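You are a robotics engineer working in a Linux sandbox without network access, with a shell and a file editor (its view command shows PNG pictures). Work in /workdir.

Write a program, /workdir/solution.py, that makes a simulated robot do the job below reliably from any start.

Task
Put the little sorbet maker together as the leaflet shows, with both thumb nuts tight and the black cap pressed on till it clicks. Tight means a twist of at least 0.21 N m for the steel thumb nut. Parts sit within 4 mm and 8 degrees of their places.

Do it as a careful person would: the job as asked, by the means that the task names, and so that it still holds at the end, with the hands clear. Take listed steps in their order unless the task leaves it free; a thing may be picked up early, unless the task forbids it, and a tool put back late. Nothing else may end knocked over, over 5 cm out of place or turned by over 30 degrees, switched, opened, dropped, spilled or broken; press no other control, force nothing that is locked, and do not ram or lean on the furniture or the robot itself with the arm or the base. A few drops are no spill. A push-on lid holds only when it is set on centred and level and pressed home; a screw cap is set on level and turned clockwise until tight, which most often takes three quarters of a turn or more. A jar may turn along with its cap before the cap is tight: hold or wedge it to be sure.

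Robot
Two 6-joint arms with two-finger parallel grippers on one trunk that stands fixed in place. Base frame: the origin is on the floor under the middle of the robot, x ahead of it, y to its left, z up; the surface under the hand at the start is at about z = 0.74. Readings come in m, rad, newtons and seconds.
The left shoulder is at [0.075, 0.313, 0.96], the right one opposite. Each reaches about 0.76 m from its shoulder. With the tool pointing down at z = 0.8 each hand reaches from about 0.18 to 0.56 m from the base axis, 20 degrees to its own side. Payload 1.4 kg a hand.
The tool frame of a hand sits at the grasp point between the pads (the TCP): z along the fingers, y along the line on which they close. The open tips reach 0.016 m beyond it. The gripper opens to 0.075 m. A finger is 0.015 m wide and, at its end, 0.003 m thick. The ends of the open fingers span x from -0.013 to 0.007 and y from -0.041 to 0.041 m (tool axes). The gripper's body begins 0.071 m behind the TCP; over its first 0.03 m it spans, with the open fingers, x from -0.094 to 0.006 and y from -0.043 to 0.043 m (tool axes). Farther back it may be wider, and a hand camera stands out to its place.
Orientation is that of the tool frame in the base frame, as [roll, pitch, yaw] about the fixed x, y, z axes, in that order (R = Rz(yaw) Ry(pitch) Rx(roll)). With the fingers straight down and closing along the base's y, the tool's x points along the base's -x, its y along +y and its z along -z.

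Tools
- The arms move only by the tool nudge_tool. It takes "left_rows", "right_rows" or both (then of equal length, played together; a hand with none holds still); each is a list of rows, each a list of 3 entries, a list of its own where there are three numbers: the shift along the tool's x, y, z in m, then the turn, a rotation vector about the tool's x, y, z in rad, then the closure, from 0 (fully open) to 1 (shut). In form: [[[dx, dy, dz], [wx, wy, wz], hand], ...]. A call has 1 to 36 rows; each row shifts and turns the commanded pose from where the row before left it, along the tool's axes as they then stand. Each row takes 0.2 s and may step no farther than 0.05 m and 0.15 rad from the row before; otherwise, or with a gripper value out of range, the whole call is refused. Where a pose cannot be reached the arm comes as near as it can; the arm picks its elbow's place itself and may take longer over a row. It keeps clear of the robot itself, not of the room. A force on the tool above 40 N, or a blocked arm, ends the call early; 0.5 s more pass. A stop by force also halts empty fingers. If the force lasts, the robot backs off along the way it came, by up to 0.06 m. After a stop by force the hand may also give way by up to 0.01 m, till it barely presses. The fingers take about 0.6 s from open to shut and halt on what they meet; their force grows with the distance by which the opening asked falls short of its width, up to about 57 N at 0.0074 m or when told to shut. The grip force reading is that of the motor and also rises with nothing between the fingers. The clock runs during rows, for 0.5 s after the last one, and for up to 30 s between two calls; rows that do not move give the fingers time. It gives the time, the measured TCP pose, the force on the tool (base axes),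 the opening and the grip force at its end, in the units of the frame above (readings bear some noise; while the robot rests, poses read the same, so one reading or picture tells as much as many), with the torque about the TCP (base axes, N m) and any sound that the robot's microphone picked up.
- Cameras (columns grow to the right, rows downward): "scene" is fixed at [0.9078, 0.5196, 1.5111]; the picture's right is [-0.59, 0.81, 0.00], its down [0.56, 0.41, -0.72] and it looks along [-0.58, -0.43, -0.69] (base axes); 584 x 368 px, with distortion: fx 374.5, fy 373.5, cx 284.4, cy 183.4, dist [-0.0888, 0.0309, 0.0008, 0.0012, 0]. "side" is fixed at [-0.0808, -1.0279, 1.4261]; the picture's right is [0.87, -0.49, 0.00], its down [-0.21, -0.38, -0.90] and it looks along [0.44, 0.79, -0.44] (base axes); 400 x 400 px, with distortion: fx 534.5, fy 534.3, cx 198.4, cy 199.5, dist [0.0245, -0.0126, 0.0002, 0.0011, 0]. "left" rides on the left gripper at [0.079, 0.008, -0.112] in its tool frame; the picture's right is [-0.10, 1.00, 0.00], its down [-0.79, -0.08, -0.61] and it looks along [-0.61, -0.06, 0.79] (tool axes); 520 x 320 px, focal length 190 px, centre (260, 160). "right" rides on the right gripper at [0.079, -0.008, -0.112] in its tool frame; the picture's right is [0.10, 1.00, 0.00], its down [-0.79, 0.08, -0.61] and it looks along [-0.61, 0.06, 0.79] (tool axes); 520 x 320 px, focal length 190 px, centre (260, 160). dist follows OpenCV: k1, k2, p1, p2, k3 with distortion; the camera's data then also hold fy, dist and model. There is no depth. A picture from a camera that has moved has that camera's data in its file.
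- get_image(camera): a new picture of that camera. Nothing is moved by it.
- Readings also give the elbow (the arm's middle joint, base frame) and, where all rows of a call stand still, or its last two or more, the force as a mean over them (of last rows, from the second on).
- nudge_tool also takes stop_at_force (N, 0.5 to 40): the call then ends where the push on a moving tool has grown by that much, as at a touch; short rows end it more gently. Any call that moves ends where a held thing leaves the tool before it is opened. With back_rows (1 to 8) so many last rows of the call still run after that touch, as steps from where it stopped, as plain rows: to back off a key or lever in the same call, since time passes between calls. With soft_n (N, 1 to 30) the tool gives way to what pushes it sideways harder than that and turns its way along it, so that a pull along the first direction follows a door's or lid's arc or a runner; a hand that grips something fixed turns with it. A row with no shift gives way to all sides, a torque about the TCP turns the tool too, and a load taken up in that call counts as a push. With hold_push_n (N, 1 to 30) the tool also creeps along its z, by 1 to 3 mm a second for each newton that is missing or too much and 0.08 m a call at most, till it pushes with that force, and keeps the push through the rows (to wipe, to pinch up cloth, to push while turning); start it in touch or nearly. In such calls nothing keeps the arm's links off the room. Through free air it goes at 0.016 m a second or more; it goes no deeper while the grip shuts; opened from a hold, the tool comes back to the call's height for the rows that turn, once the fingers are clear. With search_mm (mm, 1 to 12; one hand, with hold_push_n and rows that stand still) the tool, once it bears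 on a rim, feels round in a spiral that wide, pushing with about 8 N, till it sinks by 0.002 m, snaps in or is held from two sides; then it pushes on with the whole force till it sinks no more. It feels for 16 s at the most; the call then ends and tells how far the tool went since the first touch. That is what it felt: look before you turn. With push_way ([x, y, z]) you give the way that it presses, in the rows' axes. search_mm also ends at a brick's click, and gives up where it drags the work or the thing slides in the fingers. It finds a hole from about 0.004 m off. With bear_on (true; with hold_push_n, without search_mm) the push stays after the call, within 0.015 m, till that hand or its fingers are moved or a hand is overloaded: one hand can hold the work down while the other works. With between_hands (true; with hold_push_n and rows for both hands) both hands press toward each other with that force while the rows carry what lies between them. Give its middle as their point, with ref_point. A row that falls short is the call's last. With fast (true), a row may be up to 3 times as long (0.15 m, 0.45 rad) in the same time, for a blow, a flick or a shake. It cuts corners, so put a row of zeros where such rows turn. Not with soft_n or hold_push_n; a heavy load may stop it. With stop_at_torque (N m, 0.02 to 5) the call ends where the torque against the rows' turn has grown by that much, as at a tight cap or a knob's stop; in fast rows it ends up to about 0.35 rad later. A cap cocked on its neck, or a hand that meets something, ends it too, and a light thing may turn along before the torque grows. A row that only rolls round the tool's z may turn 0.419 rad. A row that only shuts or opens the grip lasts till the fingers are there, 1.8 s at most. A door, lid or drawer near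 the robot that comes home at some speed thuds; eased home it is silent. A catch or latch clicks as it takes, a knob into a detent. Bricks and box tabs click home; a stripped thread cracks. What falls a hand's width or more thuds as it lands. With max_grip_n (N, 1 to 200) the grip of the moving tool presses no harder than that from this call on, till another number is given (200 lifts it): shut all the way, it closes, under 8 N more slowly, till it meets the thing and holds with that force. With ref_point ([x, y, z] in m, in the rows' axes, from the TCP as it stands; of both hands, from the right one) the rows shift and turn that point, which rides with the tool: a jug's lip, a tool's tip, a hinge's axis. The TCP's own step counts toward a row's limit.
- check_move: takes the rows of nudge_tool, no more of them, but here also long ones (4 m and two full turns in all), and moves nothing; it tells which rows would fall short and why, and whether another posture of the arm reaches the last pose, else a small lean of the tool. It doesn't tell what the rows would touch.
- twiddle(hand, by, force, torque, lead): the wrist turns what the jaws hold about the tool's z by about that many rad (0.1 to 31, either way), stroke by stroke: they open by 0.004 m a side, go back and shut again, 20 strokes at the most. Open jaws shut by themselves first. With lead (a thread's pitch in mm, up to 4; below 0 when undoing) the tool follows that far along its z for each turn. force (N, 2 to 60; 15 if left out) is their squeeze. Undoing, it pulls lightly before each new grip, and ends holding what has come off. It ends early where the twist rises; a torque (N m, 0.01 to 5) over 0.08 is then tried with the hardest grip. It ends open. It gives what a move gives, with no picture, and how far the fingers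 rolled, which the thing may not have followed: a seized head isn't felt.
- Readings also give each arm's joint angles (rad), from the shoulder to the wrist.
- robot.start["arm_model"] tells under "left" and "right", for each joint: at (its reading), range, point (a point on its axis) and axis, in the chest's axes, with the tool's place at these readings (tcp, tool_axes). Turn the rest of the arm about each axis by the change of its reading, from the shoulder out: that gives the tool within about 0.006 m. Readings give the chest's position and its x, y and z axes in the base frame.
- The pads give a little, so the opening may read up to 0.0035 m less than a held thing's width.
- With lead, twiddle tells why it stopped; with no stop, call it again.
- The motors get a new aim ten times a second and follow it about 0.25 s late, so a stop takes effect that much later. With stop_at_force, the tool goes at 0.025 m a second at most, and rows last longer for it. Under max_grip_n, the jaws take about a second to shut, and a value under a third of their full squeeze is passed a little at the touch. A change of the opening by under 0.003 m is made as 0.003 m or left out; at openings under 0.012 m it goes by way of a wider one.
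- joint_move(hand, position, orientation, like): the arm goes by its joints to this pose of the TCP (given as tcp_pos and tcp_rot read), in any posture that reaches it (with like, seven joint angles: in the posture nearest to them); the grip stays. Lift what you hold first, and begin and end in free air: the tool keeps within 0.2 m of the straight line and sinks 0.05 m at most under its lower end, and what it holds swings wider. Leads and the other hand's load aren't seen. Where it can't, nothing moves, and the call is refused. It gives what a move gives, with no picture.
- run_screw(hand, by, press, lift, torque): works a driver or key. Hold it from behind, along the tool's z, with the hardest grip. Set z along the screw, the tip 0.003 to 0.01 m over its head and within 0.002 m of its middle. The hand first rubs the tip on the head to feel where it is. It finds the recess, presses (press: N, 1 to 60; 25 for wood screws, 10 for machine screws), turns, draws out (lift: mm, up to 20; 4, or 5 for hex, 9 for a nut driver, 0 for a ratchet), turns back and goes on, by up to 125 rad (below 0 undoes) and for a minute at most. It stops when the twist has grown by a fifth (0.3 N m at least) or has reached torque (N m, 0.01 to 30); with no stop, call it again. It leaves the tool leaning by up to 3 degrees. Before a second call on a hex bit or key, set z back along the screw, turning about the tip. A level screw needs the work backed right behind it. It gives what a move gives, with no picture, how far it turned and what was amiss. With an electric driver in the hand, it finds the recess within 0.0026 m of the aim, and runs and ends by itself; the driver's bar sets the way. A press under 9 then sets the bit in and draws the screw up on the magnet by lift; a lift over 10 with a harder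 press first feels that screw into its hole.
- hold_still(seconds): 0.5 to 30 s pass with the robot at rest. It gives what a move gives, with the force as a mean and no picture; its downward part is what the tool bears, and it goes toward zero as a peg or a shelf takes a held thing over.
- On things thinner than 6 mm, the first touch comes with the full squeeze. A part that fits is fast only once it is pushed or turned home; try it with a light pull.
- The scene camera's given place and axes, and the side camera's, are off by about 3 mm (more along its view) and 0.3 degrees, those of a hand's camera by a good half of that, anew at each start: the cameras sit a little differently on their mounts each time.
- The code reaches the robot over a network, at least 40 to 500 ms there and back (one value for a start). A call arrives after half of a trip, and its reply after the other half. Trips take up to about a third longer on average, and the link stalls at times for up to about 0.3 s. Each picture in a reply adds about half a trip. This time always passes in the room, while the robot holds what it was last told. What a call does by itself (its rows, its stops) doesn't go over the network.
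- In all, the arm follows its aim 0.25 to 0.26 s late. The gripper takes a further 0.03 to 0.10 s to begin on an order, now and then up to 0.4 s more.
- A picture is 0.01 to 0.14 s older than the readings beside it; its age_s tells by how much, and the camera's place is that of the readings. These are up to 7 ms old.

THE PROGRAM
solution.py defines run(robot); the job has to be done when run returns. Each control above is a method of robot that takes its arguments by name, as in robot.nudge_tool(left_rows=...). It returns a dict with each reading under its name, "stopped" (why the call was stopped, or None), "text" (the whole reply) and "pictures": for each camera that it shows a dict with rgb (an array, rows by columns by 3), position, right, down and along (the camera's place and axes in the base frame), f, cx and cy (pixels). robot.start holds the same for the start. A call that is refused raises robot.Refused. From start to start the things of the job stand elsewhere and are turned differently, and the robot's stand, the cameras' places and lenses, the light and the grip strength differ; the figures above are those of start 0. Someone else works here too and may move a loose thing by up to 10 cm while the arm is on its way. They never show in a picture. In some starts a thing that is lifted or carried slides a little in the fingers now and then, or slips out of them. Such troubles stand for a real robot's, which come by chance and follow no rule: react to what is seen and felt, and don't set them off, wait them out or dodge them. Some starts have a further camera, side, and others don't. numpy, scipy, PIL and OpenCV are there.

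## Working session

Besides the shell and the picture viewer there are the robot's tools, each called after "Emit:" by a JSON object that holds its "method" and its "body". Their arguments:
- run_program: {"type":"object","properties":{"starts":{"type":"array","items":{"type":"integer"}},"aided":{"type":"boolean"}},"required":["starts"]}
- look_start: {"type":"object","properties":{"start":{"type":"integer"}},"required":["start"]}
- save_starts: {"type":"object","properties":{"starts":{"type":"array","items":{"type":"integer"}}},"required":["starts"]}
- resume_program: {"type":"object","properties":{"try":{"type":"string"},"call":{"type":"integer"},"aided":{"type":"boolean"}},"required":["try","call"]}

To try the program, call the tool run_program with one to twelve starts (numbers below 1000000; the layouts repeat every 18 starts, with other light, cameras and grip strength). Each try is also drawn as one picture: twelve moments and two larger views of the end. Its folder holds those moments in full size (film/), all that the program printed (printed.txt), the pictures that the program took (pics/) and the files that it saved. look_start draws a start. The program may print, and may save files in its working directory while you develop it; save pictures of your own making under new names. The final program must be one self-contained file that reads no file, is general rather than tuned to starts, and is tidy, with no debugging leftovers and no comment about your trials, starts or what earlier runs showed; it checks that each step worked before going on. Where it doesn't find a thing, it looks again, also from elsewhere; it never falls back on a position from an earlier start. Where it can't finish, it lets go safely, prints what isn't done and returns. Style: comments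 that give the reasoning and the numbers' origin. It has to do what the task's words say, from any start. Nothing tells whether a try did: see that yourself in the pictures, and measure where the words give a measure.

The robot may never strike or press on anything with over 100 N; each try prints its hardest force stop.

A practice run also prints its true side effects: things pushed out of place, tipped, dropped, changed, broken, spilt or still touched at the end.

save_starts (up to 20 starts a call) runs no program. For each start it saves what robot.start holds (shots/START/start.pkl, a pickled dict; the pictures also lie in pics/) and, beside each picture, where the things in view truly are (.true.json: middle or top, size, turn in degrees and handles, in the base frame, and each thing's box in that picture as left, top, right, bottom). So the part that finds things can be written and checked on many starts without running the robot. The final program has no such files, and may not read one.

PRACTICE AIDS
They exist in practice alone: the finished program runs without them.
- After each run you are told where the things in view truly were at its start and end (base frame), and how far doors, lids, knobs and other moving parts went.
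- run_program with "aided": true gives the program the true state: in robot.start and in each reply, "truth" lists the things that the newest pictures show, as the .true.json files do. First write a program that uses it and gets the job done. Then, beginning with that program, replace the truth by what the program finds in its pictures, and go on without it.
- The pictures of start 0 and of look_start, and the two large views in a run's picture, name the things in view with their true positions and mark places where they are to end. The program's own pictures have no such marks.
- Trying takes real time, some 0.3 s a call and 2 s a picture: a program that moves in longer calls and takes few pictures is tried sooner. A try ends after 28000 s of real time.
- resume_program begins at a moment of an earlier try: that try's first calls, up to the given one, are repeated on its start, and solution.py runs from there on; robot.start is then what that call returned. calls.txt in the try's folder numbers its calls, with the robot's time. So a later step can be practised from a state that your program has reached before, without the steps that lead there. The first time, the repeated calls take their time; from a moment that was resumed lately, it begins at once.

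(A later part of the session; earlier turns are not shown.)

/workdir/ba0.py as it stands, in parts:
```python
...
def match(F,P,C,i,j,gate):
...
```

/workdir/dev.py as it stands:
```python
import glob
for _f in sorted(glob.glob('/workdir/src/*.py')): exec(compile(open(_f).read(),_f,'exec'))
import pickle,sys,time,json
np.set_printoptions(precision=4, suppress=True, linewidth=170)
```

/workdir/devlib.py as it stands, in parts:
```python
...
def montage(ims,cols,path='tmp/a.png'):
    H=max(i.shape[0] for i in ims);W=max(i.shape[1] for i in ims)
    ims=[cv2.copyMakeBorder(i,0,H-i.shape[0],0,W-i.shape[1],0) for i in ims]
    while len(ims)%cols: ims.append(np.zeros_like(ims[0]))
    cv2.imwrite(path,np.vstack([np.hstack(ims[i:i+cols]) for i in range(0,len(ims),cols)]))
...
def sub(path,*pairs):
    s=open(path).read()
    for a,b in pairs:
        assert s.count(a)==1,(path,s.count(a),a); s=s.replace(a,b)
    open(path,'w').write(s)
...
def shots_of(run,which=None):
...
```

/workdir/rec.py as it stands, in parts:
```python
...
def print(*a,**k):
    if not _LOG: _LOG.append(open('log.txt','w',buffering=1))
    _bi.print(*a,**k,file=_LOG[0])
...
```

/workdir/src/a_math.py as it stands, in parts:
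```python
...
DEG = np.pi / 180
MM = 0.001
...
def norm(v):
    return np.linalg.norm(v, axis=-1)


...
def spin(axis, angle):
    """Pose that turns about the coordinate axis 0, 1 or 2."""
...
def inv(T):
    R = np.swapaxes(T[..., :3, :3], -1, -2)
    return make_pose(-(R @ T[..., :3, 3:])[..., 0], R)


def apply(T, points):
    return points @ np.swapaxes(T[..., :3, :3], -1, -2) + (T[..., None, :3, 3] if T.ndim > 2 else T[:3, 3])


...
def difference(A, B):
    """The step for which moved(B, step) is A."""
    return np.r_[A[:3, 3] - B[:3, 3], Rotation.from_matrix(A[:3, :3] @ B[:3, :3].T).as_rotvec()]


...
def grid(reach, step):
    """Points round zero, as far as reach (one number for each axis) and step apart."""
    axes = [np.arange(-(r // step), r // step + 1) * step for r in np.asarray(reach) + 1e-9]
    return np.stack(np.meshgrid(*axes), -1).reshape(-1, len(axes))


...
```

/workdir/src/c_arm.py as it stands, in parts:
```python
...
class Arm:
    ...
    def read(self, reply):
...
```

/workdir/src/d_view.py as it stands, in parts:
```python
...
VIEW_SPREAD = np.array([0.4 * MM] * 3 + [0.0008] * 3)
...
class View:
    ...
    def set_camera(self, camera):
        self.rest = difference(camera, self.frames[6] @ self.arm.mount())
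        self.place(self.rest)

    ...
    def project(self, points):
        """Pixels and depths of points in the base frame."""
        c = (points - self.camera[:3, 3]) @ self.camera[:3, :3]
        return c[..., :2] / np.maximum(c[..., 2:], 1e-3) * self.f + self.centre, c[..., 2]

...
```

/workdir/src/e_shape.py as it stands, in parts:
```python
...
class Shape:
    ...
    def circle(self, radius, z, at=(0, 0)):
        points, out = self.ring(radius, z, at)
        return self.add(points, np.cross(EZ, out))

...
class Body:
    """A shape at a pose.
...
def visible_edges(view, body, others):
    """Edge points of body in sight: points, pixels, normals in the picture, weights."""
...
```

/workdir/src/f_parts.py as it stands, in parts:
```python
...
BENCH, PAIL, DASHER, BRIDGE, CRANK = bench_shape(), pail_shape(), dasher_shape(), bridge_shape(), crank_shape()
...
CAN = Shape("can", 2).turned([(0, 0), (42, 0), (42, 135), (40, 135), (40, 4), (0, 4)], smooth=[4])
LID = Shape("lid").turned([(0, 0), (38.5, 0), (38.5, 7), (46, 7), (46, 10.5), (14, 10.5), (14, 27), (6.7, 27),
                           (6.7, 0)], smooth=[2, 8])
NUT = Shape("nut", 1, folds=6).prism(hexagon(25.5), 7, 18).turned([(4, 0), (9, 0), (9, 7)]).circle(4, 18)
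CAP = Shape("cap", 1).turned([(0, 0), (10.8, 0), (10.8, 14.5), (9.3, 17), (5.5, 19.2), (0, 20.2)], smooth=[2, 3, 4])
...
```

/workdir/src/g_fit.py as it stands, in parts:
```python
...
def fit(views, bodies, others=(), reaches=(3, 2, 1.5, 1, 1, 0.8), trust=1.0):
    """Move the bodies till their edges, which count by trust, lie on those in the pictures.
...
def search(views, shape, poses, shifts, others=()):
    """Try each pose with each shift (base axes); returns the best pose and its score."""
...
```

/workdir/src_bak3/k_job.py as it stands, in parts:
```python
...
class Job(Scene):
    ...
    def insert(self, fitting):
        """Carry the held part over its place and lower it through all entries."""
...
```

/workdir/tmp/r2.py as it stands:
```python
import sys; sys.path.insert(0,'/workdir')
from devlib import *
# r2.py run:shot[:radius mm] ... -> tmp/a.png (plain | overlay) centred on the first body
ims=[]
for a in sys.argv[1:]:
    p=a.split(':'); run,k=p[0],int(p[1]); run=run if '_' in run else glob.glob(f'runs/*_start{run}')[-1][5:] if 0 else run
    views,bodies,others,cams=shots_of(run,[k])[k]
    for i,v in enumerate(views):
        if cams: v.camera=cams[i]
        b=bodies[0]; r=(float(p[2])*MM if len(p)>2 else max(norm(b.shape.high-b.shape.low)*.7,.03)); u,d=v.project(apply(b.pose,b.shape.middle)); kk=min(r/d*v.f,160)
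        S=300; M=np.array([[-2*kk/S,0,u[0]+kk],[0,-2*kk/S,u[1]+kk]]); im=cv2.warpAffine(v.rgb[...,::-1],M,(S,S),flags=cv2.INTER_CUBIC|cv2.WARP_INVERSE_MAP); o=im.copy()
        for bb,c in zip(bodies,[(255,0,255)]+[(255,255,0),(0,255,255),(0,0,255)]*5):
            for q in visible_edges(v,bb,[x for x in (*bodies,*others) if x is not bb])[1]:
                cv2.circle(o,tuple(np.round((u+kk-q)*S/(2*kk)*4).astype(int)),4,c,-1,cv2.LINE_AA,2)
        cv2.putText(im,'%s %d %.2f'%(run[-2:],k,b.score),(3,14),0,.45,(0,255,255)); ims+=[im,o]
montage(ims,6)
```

View /workdir/tmp/a.png

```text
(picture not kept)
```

```bash
cd /workdir && cat src/g_fit.py
```

```text
# ----------------------------------------------------------------------------
# Fitting shapes to pictures. Most parts are bright steel that mirrors the room,
# so only edges count, whichever side of them is the lighter.
# ----------------------------------------------------------------------------
def edge_offsets(view, pixels, normals, reach):
    """For each point the likeliest edge across it: its offset (px) and strength (0 to 1)."""
    steps = np.arange(-np.ceil(2.5 * reach + 1.5), np.ceil(2.5 * reach + 1.5) + 0.1, 0.5)
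    sideways = np.array([-1.0, 0, 1])[:, None, None, None] * (normals[:, ::-1] * [1, -1])[:, None]
    profile = sample(view.colour, pixels[:, None] + steps[:, None] * normals[:, None] + sideways).mean(0)
    slope, steps = norm(profile[:, 2:] - profile[:, :-2]), steps[2:-2]
    before, middle, after = slope[:, :-2], slope[:, 1:-1], slope[:, 2:]
    strength = middle ** 2 / (middle ** 2 + view.faint ** 2) * ((middle > before) & (middle >= after))
    # A strong edge has a weak halo beside it, which must not be taken for one.
    strength *= np.minimum(1, 2 * middle / (maximum_filter1d(middle, 11, axis=1) + 1e-6)) ** 2
    pick = np.arange(len(pixels)), (strength * np.exp(-0.5 * (steps / reach) ** 2)).argmax(1)
    fine = 0.25 * (after - before)[pick] / np.maximum((2 * middle - before - after)[pick], 1e-6)
    return steps[pick[1]] + np.clip(fine, -0.25, 0.25), strength[pick]


def edge_equations(views, bodies, others, reach):
    """Normal equations for the poses of the cameras and then of the bodies.

    Each body gets a score (the share of its edges that is seen where it should
    be) and the number of its edge points in sight.
    """
    size = 6 * (len(views) + len(bodies))
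    H, g = np.zeros((size, size)), np.zeros(size)
    for i, body in enumerate(bodies, len(views)):
        found = body.seen = 0.0
        for k, view in enumerate(views):
            points, pixels, normals, weights = visible_edges(view, body, [b for b in (*bodies, *others) if b is not body])
            if len(points) == 0:
                continue
            # A view that is only planned has no picture; it is taken to show what it should.
            planned = view.colour is None
            offset, strength = (0 * weights, 0.7) if planned else edge_offsets(view, pixels, normals, reach)
            found += weights @ (strength * np.exp(-0.5 * (offset / 0.7) ** 2))
            body.seen += weights.sum()
            weights = weights * strength / (1 + (offset / reach) ** 2) ** 2 / (0.5 * reach) ** 2
            by_point = (normals[:, None] @ view.by_point(points))[:, 0]
            J = np.c_[-by_point, -np.cross(points - view.camera[:3, 3], by_point),
                      by_point, np.cross(points - body.position, by_point)]
            index = np.r_[6 * k:6 * k + 6, 6 * i:6 * i + 6]
            H[np.ix_(index, index)] += J.T * weights @ J
            g[index] -= J.T @ (weights * offset)
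        body.score = found / (body.seen + 3)
    return H, g


def prior_equations(views, bodies, rests):
    """Normal equations that hold the cameras and the bodies to where they are expected."""
    J, misses = np.eye(6 * (len(views) + len(bodies))), list(rests)
    for i, body in enumerate(bodies, len(views)):
        misses.append(difference(body.pose, body.base.pose @ body.expected if body.base else body.expected))
        if body.base:
            k = len(views) + bodies.index(body.base)
            J[6 * i:6 * i + 6, 6 * k:6 * k + 6] = -carried(body.position - body.base.position)
    weighted = J.T / np.concatenate([item.spread for item in (*views, *bodies)]) ** 2
    return weighted @ J, weighted @ np.concatenate(misses)


def fit(views, bodies, others=(), reaches=(3, 2, 1.5, 1, 1, 0.8), trust=1.0):
    """Move the bodies till their edges, which count by trust, lie on those in the pictures.

    The cameras may give a little too; returns their poses.
    """
    rests = np.zeros((len(views), 6))
    for reach in reaches:
        (H, g), (stiffness, pull) = edge_equations(views, bodies, others, reach), prior_equations(views, bodies, rests)
        steps = -np.linalg.solve(trust * H + stiffness, trust * g + pull).reshape(-1, 6)
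        rests += steps[:len(views)]
        for view, rest in zip(views, rests):
            view.place(view.rest + rest)
        for body, step in zip(bodies, steps[len(views):]):
            body.pose = moved(body.pose, step)
    cameras = [view.camera for view in views]
    for view in views:
        view.place(view.rest)
    return cameras


def edge_field(colour, faint):
    """Edge strength times (cos, sin) of twice the edge normal's angle; clutter averages out in it."""
    gx, gy = (cv2.Sobel(colour, cv2.CV_32F, *order, scale=1 / 8) for order in ((1, 0), (0, 1)))
    xx, yy, xy = (cv2.transform(product, np.ones((1, 3))) for product in (gx * gx, gy * gy, gx * gy))
    return np.dstack([xx - yy, 2 * xy]) / (cv2.dilate(xx + yy, np.ones((3, 3))) + faint ** 2)[..., None]


def doubled(normals):
    return np.c_[normals[:, 0] ** 2 - normals[:, 1] ** 2, 2 * normals[:, 0] * normals[:, 1]]


def search(views, shape, poses, shifts, others=()):
    """Try each pose with each shift (base axes); returns the best pose and its score."""
    scores = np.zeros((len(poses), len(shifts)))
    for score, pose in zip(scores, poses):
        total = 3.0
        for view in views:
            points, pixels, normals, weights = visible_edges(view, Body(shape, pose), others)
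            if len(points) < 5:
                continue
            # Over a small range the outline only moves in the picture, so one map serves all shifts.
            middle = points.mean(0)
            moves = view.project(middle + shifts)[0] - view.project(middle)[0]
            margin = min(int(np.abs(moves).max()) + 2, 60)
            low = np.floor(pixels.min(0)).astype(int)
            template = np.zeros((*(pixels.max(0) - low + 2).astype(int)[::-1], 2), np.float32)
            np.add.at(template, tuple(np.round(pixels - low).astype(int).T[::-1]), weights[:, None] * doubled(normals))
            size = np.array(template.shape[1::-1]) + 2 * margin
            window = cv2.warpAffine(view.field, np.c_[np.eye(2), margin - low], size, flags=cv2.INTER_NEAREST)
            score += sample(cv2.matchTemplate(window, template, cv2.TM_CCORR), moves + margin)
            total += weights.sum()
        score /= total
    i, k = np.unravel_index(scores.argmax(), scores.shape)
    return shift(shifts[k]) @ poses[i], scores[i, k]


def reconsider(views, body, guesses, others):
    """One of many poses near body's, if the pictures clearly favour it; else None."""
    scores = np.zeros(len(guesses))
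    for view in views:
        points, _, normals, weights = visible_edges(view, body, others)
        every = len(points) // 150 + 1
        points, signs = apply(inv(body.pose), points[::every]), (every * weights[:, None] * doubled(normals))[::every]
        for part in np.array_split(np.arange(len(guesses)), len(guesses) // 1000 + 1):
            scores[part] += (sample(view.field, view.project(apply(guesses[part], points))[0]) * signs).sum((1, 2))
    old, new = (Body(body.shape, pose, [0.0012] * 3 + [0.015] * 3) for pose in (body.pose, guesses[scores.argmax()]))
    for each in (old, new):
        fit(views, [each], others, trust=0.2)
    print('  reconsider', fmt(difference(old.pose, body.pose)), round(old.score, 2), fmt(difference(new.pose, body.pose)), round(new.score, 2), round(new.seen))  #dbg
    return new.pose if new.score > old.score + 0.03 + 0.5 / np.sqrt(new.seen + 1) else None


def slides(shape):
    """Ways in which a part can slide between the pads (tool frame), a millimetre apart."""
    x, z, turn = grid([0.008, 0.008, 0.12 * shape.size], MM).T
    return shift(np.c_[x, 0 * x, z]) @ spin(1, turn / shape.size)


class Plan:
    """The pictures laid over each other on level planes. An edge shows sharply only at its true height."""
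    CELL, LAYER = 2 * MM, 3 * MM
    BORDER = 65     # empty cells all round, for shapes that stick out of the plan

    def __init__(self, views, low, high):
        self.views, self.layers = views, {}
        self.low, self.size = np.array(low), np.ceil((np.array(high) - low) / self.CELL).astype(int)

    def layer(self, k):
        """At the height k * LAYER, maps (per cent) of level edges in 4 directions, of upright edges and of the tints.

        An edge that runs square to a map's direction counts below zero in it.
        """
        if k in self.layers:
            return self.layers[k]
        size, corner = self.size, np.r_[self.low, k * self.LAYER]
        total, count = np.zeros((6, *size[::-1]), np.float32), np.zeros(size[::-1], np.float32)
        for view in self.views:
            away = corner - view.camera[:3, 3]
            x, y = np.meshgrid(*(np.float32(away[i] + self.CELL * np.arange(size[i])) for i in (0, 1)), sparse=True)
            R = view.camera[:3, :3]
            lens = np.array([[view.f, 0, view.centre[0]], [0, view.f, view.centre[1]], [0, 0, 1]])
            warp = lens @ R.T @ np.c_[self.CELL * EX, self.CELL * EY, away]
            colour, tints, clear = (cv2.warpPerspective(image, warp, size, flags=cv2.WARP_INVERSE_MAP | cv2.INTER_LINEAR)
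                                    for image in (view.colour, view.tints, view.clear))
            # Steep views from near count most; what lies behind the camera does not count.
            squared, height = x * x + y * y + np.float32(1e-4), float(max(-away[2], 1e-3))
            weight = height / (squared + (height ** 2 + 0.01)) ** 1.5 * (clear > 252)
            weight *= float(R[0, 2]) * x + float(R[1, 2]) * y > 0.03 + height * R[2, 2]
            cos, sin = np.moveaxis(edge_field(colour, view.faint), 2, 0) * weight
            # An upright edge points away from the spot under the camera.
            total[:3] += [cos, sin, ((y * y - x * x) * cos - 2 * x * y * sin) / squared]
            total[3:] += np.moveaxis(tints, 2, 0) * (weight / 255)
            count += weight
        cos, sin, *others = (cv2.GaussianBlur(100 * t / (count + 3), (0, 0), 0.7) for t in total)
        maps = np.int8(np.round([cos, 0.707 * (cos + sin), sin, 0.707 * (sin - cos), *others]))
        self.layers[k] = np.pad(maps, ((0, 0), (self.BORDER,) * 2, (self.BORDER,) * 2))
        return self.layers[k]

    def scan(self, shape, poses, others, count):
        """Slide the poses (given at x = y = 0) over the plan; returns the likeliest few free places."""
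        best, which = np.zeros(self.size[::-1], np.float32), np.zeros(self.size[::-1], int)
        for i, pose in enumerate(poses):
            eye = apply(inv(pose), pose[:3, 3] + [-0.4, 0, 1])
            points, tangents = shape.edges_from(eye)
            keep = ~shape.hides(eye, points)
            points, tangents = points[keep], tangents[keep] @ pose[:3, :3].T
            # Directions 4 to 7 are square to 0 to 3; then come upright edges and the tints.
            steep = np.abs(tangents[:, 2]) > 0.8
            maps = np.where(steep, 8, np.round(np.arctan2(tangents[:, 0], -tangents[:, 1]) / np.pi * 8).astype(int) % 8)
            # Signs of each kind must show, or any straight line on the table would pass for a part.
            kinds = [(points[own], maps[own], own.mean() ** 0.5)
                     for own in (steep, ~steep & ((maps + 2) % 8 < 4), ~steep & ((maps + 2) % 8 >= 4)) if own.any()]
            kinds += [(spots, np.full(len(spots), 9 + tint), 0.4) for tint, spots in shape.spots.items()]
            score = 0
            for points, maps, weight in kinds:
                picks = np.unique(np.linspace(0, len(points) - 1, 60).astype(int))
                cells = np.round(apply(pose, points[picks]) / [self.CELL, self.CELL, self.LAYER]).astype(int)
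                total = np.zeros(self.size[::-1], np.int16)
                for (x, y, k), m in zip(cells + [self.BORDER, self.BORDER, 0], maps[picks]):
                    window = self.layer(k)[m - 4 * (m >= 4), y:y + self.size[1], x:x + self.size[0]]
                    (np.subtract if 4 <= m < 8 else np.add)(total, window, out=total)
                score = score + weight * cv2.log(np.maximum(total, 0) / np.float32(100 * len(picks)) + np.float32(0.03))
            score = np.exp(score / sum(weight for *_, weight in kinds))
            which[score > best] = i
            best = np.maximum(best, score)
        y, x = np.nonzero(best == cv2.dilate(best, np.ones((9, 9))))
        places = (shift(*(self.low + self.CELL * np.array([x[k], y[k]])), 0) @ poses[which[y[k], x[k]]]
                  for k in np.argsort(-best[y, x])[:500])
        return list(itertools.islice((pose for pose in places if has_room(shape, pose, others)), count))


def has_room(shape, pose, others):
    """Whether a shape's middle keeps out of the other things."""
    core = apply(pose, shape.hull.mean(0)) + grid([4 * MM, 4 * MM, 0], 4 * MM)
    return all(other.shape.distance(apply(inv(other.pose), core)).min() > 1.5 * MM for other in others)


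def tinted(views, body):
    """How well the tint that shows least is seen where the body should have it (0 to 1)."""
    shares = [1.0]
    for tint, spots in body.shape.spots.items():
        pixels = [view.project(apply(body.pose, spots))[0] for view in views]
        clear = np.array([sample(view.clear, p) for view, p in zip(views, pixels)]) / 255
        seen = np.array([sample(view.tints, p)[:, tint] for view, p in zip(views, pixels)]) / 255
        shares.append((clear * seen).sum() / (clear.sum() + 0.1))
    return min(shares)


def best_views(views, body, others, count):
    """The views that show most of a body."""
    shown = [visible_edges(view, body, others)[3].sum() for view in views]
    return [views[k] for k in np.argsort(shown)[::-1][:count] if shown[k] > 3]


def refine(views, shape, pose, others, reach=0.006, turn=0.0):
    """The body that fits best within about reach (m) and turn (rad) of pose."""
    views = best_views(views, Body(shape, pose), others, 7)
    middle = shift(shape.middle)
    turns = grid([turn, turn, turn * (shape.folds > 0)], max(turn, 1e-3))
    poses = [pose @ moved(middle, np.r_[0, 0, 0, t]) @ inv(middle) for t in turns]
    pose, _ = search(views, shape, poses, grid([reach] * 3, max(reach / 8, MM)), others)
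    body = Body(shape, pose, [0.004] * 3 + [0.1] * 3)
    fit(views, [body], others)
    return body
```

```bash
cd /workdir && cat > tmp/y1.py <<'E'
import glob,re,collections,numpy as np
D=collections.defaultdict(list)
for f in sorted(glob.glob('runs/02[2-7]_start*/log.txt')+glob.glob('runs/03[6-9]_start*/log.txt')+glob.glob('runs/04?_start*/log.txt')):
    L=[re.sub(r'^\[\d+\]','',l) for l in open(f,errors='ignore')]; n=0; raw=open(f,errors='ignore').read().split('\n')
    for i,l in enumerate(L):
        if l.startswith('  reconsider'):
            m=re.match(r'  measured (\w+) \[.*?\] (\S+) (\d+)',L[i+1])
            j=i+1
            while j<len(L) and (L[j].startswith('  measured') or ' T ' in L[j]): j+=1
            if m and j<len(L) and not L[j].startswith('  reconsider'):
                kind='seat' if L[j].startswith(('  adopt','Trouble')) else 'held'
                k=re.match(r'\[(\d+)\]',raw[j])
                D[m[1],kind].append((float(m[2]),int(m[3]),f[5:-8].replace('_start','/'),k and k[1]))
for k,v in sorted(D.items()):
    s=np.array([x[0] for x in v]); print(k,len(v),np.percentile(s,[2,10,50,90]).round(2),'seen',np.percentile([x[1] for x in v],[2,50]).round(),[x for x in sorted(v)[:7]] if k[1]=='held' else '')
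E
python3 tmp/y1.py | cut -c1-330; python3 tmp/r2.py 036_start137:117:300 036_start137:116:300 036_start137:118:150
```

```text
('bridge', 'held') 88 [0.7  0.72 0.78 0.84] seen [194. 237.] [(0.68, 201, '027/124', '41'), (0.69, 196, '024/88', '36'), (0.7, 230, '027/121', '44'), (0.71, 196, '024/88', '38'), (0.71, 213, '036/137', '43'), (0.71, 241, '036/139', '39'), (0.71, 243, '023/57', '38')]
('bridge', 'seat') 43 [0.69 0.72 0.77 0.82] seen [195. 275.] 
('can', 'held') 106 [0.46 0.62 0.74 0.84] seen [223. 292.] [(0.35, 256, '023/57', '6'), (0.46, 271, '023/62', '7'), (0.46, 302, '026/116', '9'), (0.51, 266, '023/69', '8'), (0.51, 284, '024/79', '7'), (0.54, 225, '023/58', '7'), (0.55, 293, '025/90', '9')]
('can', 'seat') 53 [0.68 0.72 0.81 0.88] seen [301. 371.] 
('cap', 'held') 157 [0.46 0.52 0.65 0.77] seen [12. 23.] [(0.41, 47, '025/104', '162'), (0.43, 44, '025/104', '129'), (0.44, 49, '025/104', '154'), (0.46, 46, '025/104', '150'), (0.48, 48, '025/104', '146'), (0.49, 20, '025/104', '410'), (0.49, 47, '025/104', '158')]
('cap', 'seat') 38 [0.49 0.62 0.69 0.76] seen [31. 50.] 
('crank', 'held') 91 [0.29 0.56 0.65 0.71] seen [157. 291.] [(0.25, 376, '036/137', '98'), (0.28, 322, '036/137', '102'), (0.29, 385, '036/137', '94'), (0.47, 429, '025/104', '102'), (0.52, 221, '027/121', '110'), (0.53, 456, '025/104', '106'), (0.55, 223, '027/121', '106')]
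('crank', 'seat') 39 [0.34 0.48 0.57 0.72] seen [239. 285.] 
('dasher', 'held') 48 [0.57 0.66 0.71 0.74] seen [472. 850.] [(0.57, 433, '024/89', '19'), (0.57, 662, '024/89', '17'), (0.62, 1082, '027/124', '20'), (0.63, 824, '024/88', '17'), (0.66, 694, '023/57', '16'), (0.66, 734, '027/121', '24'), (0.66, 844, '036/137', '19')]
('dasher', 'seat') 46 [0.51 0.54 0.61 0.66] seen [166. 264.] 
('lid', 'held') 103 [0.65 0.69 0.78 0.82] seen [156. 229.] [(0.65, 273, '024/88', '28'), (0.65, 274, '025/104', '31'), (0.65, 277, '027/124', '29'), (0.66, 178, '023/69', '50'), (0.66, 248, '022/46', '28'), (0.67, 267, '027/124', '31'), (0.67, 290, '024/88', '26')]
('lid', 'seat') 44 [0.67 0.69 0.74 0.8 ] seen [168. 239.] 
('nut', 'held') 209 [0.6  0.64 0.73 0.8 ] seen [29. 68.] [(0.55, 90, '036/137', '62'), (0.57, 65, '027/118', '64'), (0.58, 74, '027/120', '65'), (0.6, 35, '022/43', '92'), (0.6, 71, '027/123', '78'), (0.6, 76, '024/88', '66'), (0.6, 90, '036/137', '58')]
('nut', 'seat') 83 [0.62 0.69 0.75 0.81] seen [ 69. 124.] 
```

View /workdir/tmp/a.png

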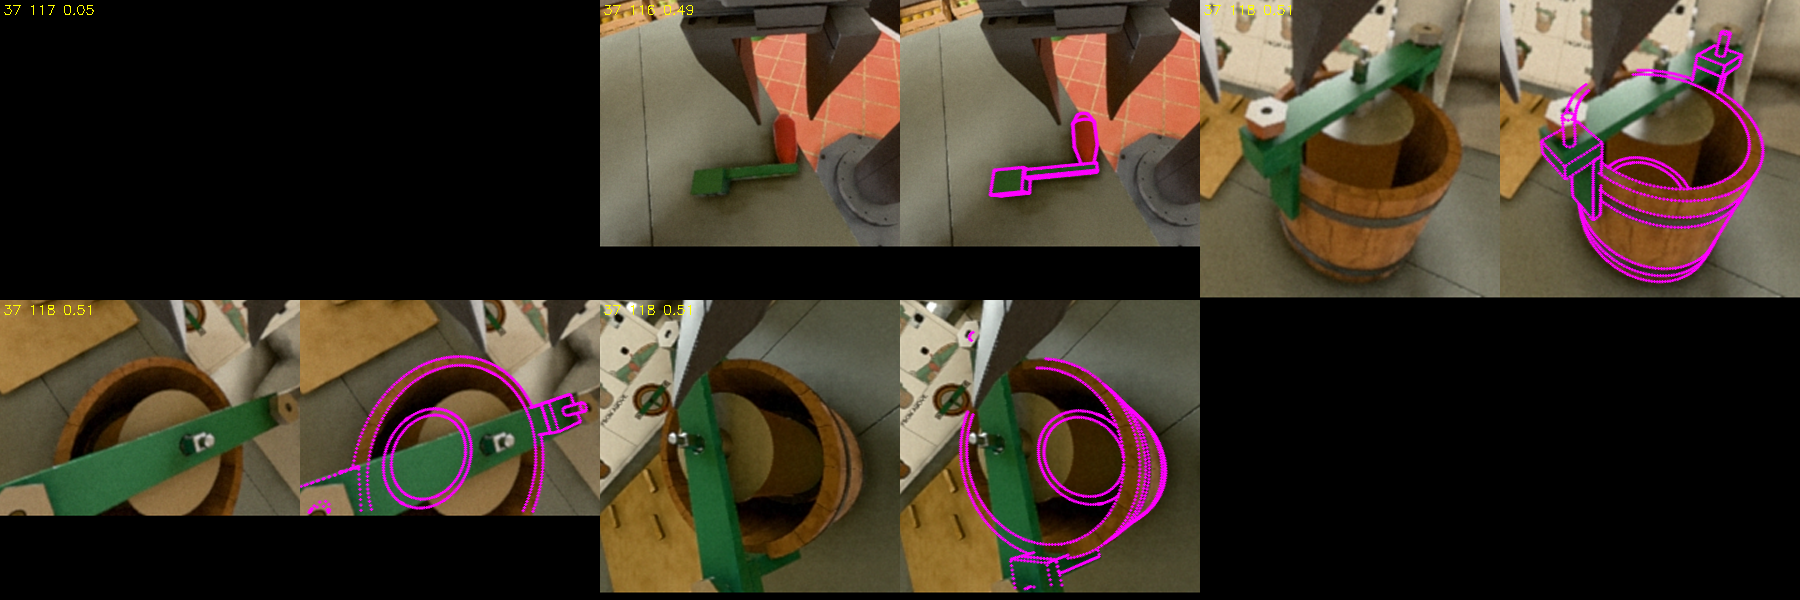

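```bash
cd /workdir && cat > tmp/y2.py <<'E'
import glob,re,collections,numpy as np
D=collections.defaultdict(list)
for f in sorted(glob.glob('runs/02[2-7]_start*/log.txt')+glob.glob('runs/03[6-9]_start*/log.txt')+glob.glob('runs/04?_start*/log.txt')):
    part=None; last=None
    for l in open(f,errors='ignore'):
        l=re.sub(r'^\[\d+\]','',l)
        m=re.match(r'(\w+) (left|right) ',l)
        if m: part=m[1]; last=None
        m=re.match(r'  seat (\[.*?\])',l)
        if m: last=eval(m[1])
        if last and (l.startswith('  adopt?') or 'does not sit' in l):
            D[part].append((round(float(np.hypot(*last[:2])),1),last[2],f[5:-8].replace('_start','/'))); last=None
for k,v in D.items(): print(k,len(v),np.percentile([x[0] for x in v],[50,90]).round(1),sorted(v)[-5:])
E
python3 tmp/y2.py | cut -c1-250
cat > tmp/y3.py <<'E'
import sys; sys.path.insert(0,'/workdir')
from devlib import *
import dev; dev.__dict__['print']=lambda *a:None; dev.__dict__['fmt']=lambda *a:0
ims=[]
for a in sys.argv[1:]:
    run,k=a.split(':'); k=int(k)
    views,bodies,others,cams=shots_of(run,[k])[k]; body=bodies[0]; tool=views[0].tool; grip=inv(tool)@body.pose; oth=[*bodies[1:],*others]
    for v,c in zip(views,cams): v.set_camera(c); v.spread=2*VIEW_SPREAD if v is views[1] else v.spread
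    t0=time.process_time()
    poses=tool@spin(1,np.arange(-75,76,3)*DEG)@grip
    shifts=grid([0.024,0,0.024],MM)@tool[:3,:3].T
    pose,s=search(views,body.shape,poses,shifts,oth)
    new=Body(body.shape,pose,[0.003]*3+[0.06]*3); fit(views,[new],oth,trust=0.2)
    print(a,body.shape.name,round(body.score,2),round(s,2),round(new.score,2),round(new.seen),(difference(inv(tool)@new.pose@inv(grip),np.eye(4))*1e3).round(),'%.1f s'%(time.process_time()-t0))
    for v in views:
        u,d=v.project(apply(body.pose,body.shape.middle)); kk=min(max(norm(body.shape.high-body.shape.low)*.8,.03)/d*v.f,160); S=300
        M=np.array([[-2*kk/S,0,u[0]+kk],[0,-2*kk/S,u[1]+kk]]); im=cv2.warpAffine(v.rgb[...,::-1],M,(S,S),flags=cv2.INTER_CUBIC|cv2.WARP_INVERSE_MAP)
        for q in visible_edges(v,new,oth)[1]: cv2.circle(im,tuple(np.round((u+kk-q)*S/(2*kk)*4).astype(int)),4,(255,0,255),-1,cv2.LINE_AA,2)
        ims.append(im)
montage(ims,6)
E
python3 tmp/y3.py 036_start137:92 036_start137:96 036_start137:100 025_start104:102 023_start57:6 027_start121:110 025_start104:162 023_start62:7 026_start116:9
```

```text
can 53 [1.  1.8] [(1.8, 1.4, '023/62'), (1.9, 0.9, '022/48'), (2.5, -0.0, '026/116'), (4.4, 2.9, '027/120'), (6.1, 1.8, '023/67')]
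dasher 46 [2.8 4. ] [(4.0, 1.8, '027/121'), (4.2, 0.6, '027/122'), (4.2, 1.6, '022/46'), (4.7, 1.8, '025/104'), (4.9, 0.8, '025/90')]
lid 44 [1.8 2.6] [(2.6, 0.3, '027/125'), (2.9, 0.2, '024/88'), (3.0, 1.8, '022/37'), (3.1, 2.6, '022/48'), (3.2, 2.7, '022/43')]
bridge 43 [1.3 2.3] [(2.3, -0.5, '022/42'), (2.3, -0.1, '022/37'), (2.3, -0.0, '025/96'), (2.4, -0.0, '022/48'), (2.9, -0.2, '025/90')]
nut 83 [0.7 1.8] [(2.4, 0.5, '027/122'), (2.8, -0.5, '036/127'), (3.2, 0.5, '027/124'), (3.3, 0.1, '027/121'), (4.3, -0.1, '024/88')]
crank 39 [1.5 2.9] [(2.9, 1.1, '025/96'), (3.0, 0.3, '024/87'), (3.2, -0.7, '027/120'), (3.3, 0.6, '022/37'), (17.1, 2.7, '036/137')]
cap 38 [1.9 2.7] [(2.7, -0.3, '022/46'), (2.8, 0.6, '036/141'), (3.0, 0.2, '027/123'), (3.4, 0.0, '024/81'), (6.5, 0.9, '025/104')]
036_start137:92 crank 0.3 0.22 0.38 360 [   5.    0.   16.   -7. -730.    1.] 0.7 s
036_start137:96 crank 0.25 0.2 0.35 335 [   8.    1.   16.   22. -898.  -13.] 0.7 s
036_start137:100 crank 0.27 0.23 0.39 295 [   8.   -1.   13.   23. -366.    5.] 0.7 s
025_start104:102 crank 0.47 0.38 0.53 426 [  0.   1.  -0.  31. -49.   7.] 0.6 s
023_start57:6 can 0.35 0.33 0.45 241 [ 4. -0. -5. 11. 43. -5.] 0.4 s
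027_start121:110 crank 0.52 0.32 0.54 225 [ 0. -0.  1.  2. 15.  6.] 0.6 s
025_start104:162 cap 0.41 0.22 0.48 16 [  -4.    0.  -19.    4. -386.  -10.] 0.4 s
023_start62:7 can 0.46 0.29 0.81 266 [ -0.   1.   1.  26.  -2. -15.] 0.7 s
026_start116:9 can 0.46 0.3 0.74 297 [  1.   1.   1.  25.   9. -14.] 0.9 s
```

View /workdir/tmp/a.png

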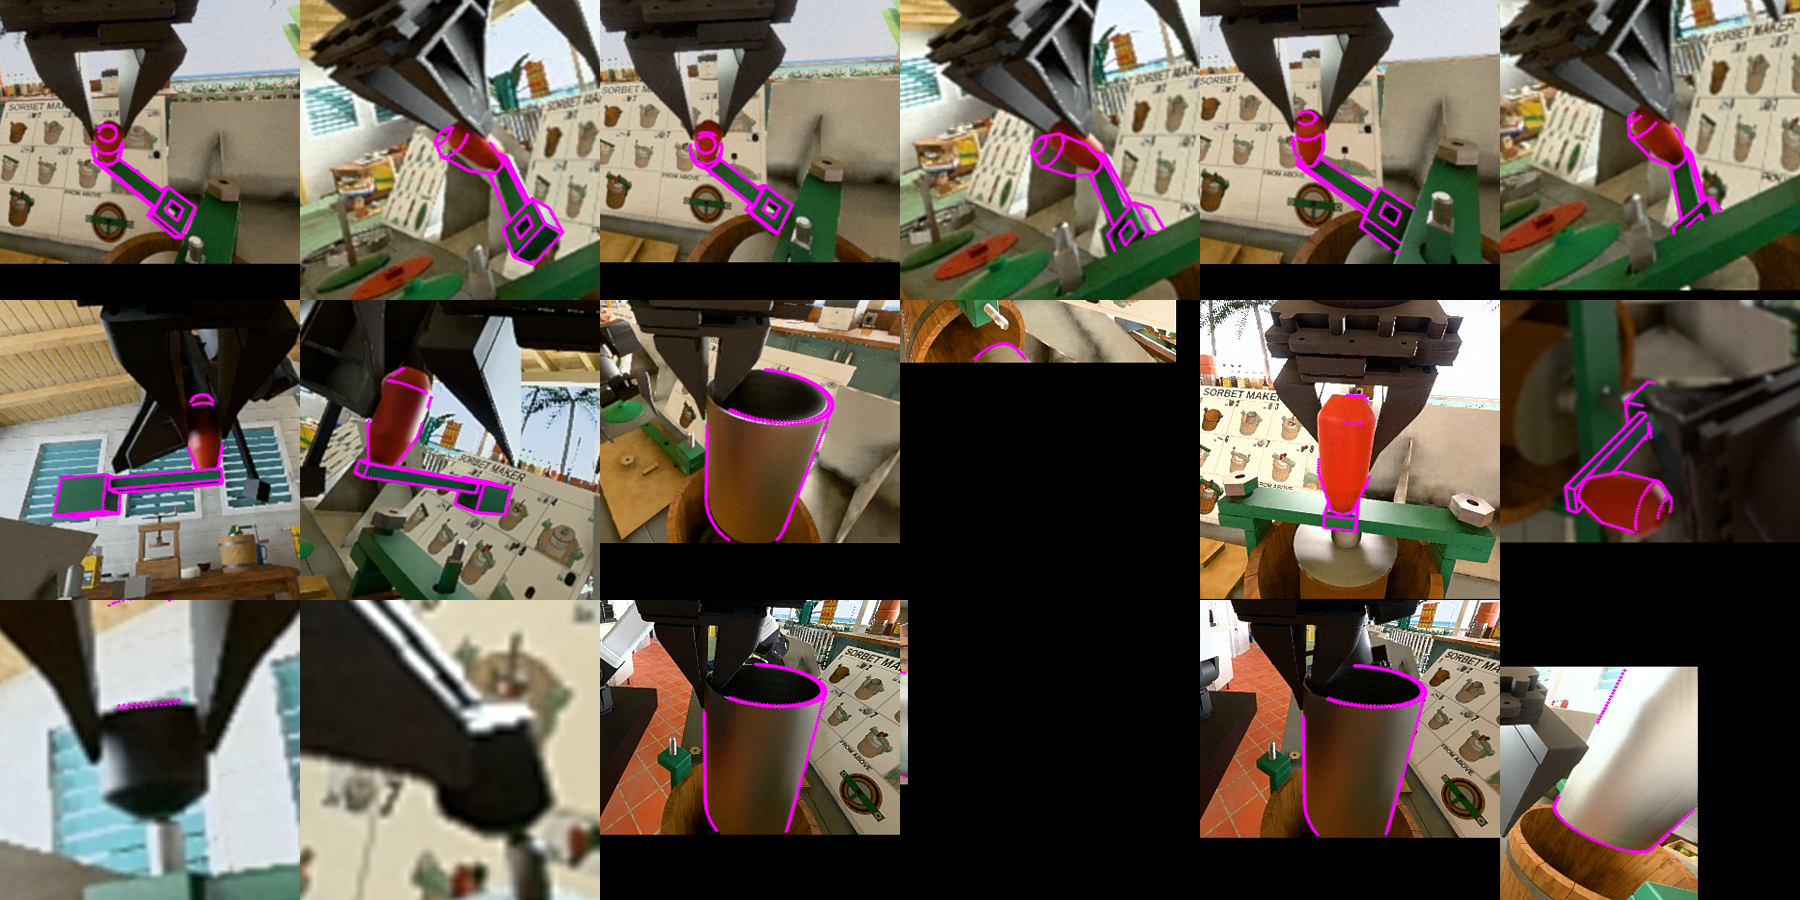

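```bash
cd /workdir && grep -n "^TALL\|^SURE\|^DOUBT" -A3 src/*.py | cut -c1-170; grep -n "def grid" -A8 src/a_math.py; grep -n "size" src/e_shape.py | head; python3 -c "
from devlib import *
print({s.name:round(s.size,3) for s in (PAIL,CAN,DASHER,LID,BRIDGE,NUT,CRANK,CAP)})"
```

```text
src/f_parts.py:71:TALL = PAIL, CAN, DASHER
src/f_parts.py-72-
src/f_parts.py-73-
src/f_parts.py-74-def level_axes(step, end=180):
--
src/h_find.py:50:SURE = {BENCH: 0.48, PAIL: 0.5, CAN: 0.46, DASHER: 0.5, LID: 0.65, BRIDGE: 0.68, CRANK: 0.55, NUT: 0.61, CAP: 0.58}
src/h_find.py:51:DOUBT = 0.04
src/h_find.py-52-
src/h_find.py-53-
src/h_find.py-54-def turned_over(views, shape, place, others):
104:def grid(reach, step):
105-    """Points round zero, as far as reach (one number for each axis) and step apart."""
106-    axes = [np.arange(-(r // step), r // step + 1) * step for r in np.asarray(reach) + 1e-9]
107-    return np.stack(np.meshgrid(*axes), -1).reshape(-1, len(axes))
108-
109-
110-def ramp(count, rise):
111-    """count shares that go from 0 to 1 in the first rise steps, and back in the last."""
112-    return np.minimum(np.minimum(range(count), range(count)[::-1]) / rise, 1)
6:    """A thing made of turned and prismatic pieces; sizes are given in mm."""
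22:        self.middle, self.size = (self.low + self.high) / 2, norm(self.high - self.low)
190:        near = keep & (middle @ middle - np.maximum(rays @ middle, 0) ** 2 < body.shape.size ** 2 / 4)
{'pail': np.float64(0.342), 'can': np.float64(0.18), 'dasher': np.float64(0.221), 'lid': np.float64(0.133), 'bridge': np.float64(0.226), 'nut': np.float64(0.043), 'crank': np.float64(0.113), 'cap': np.float64(0.037)}
```

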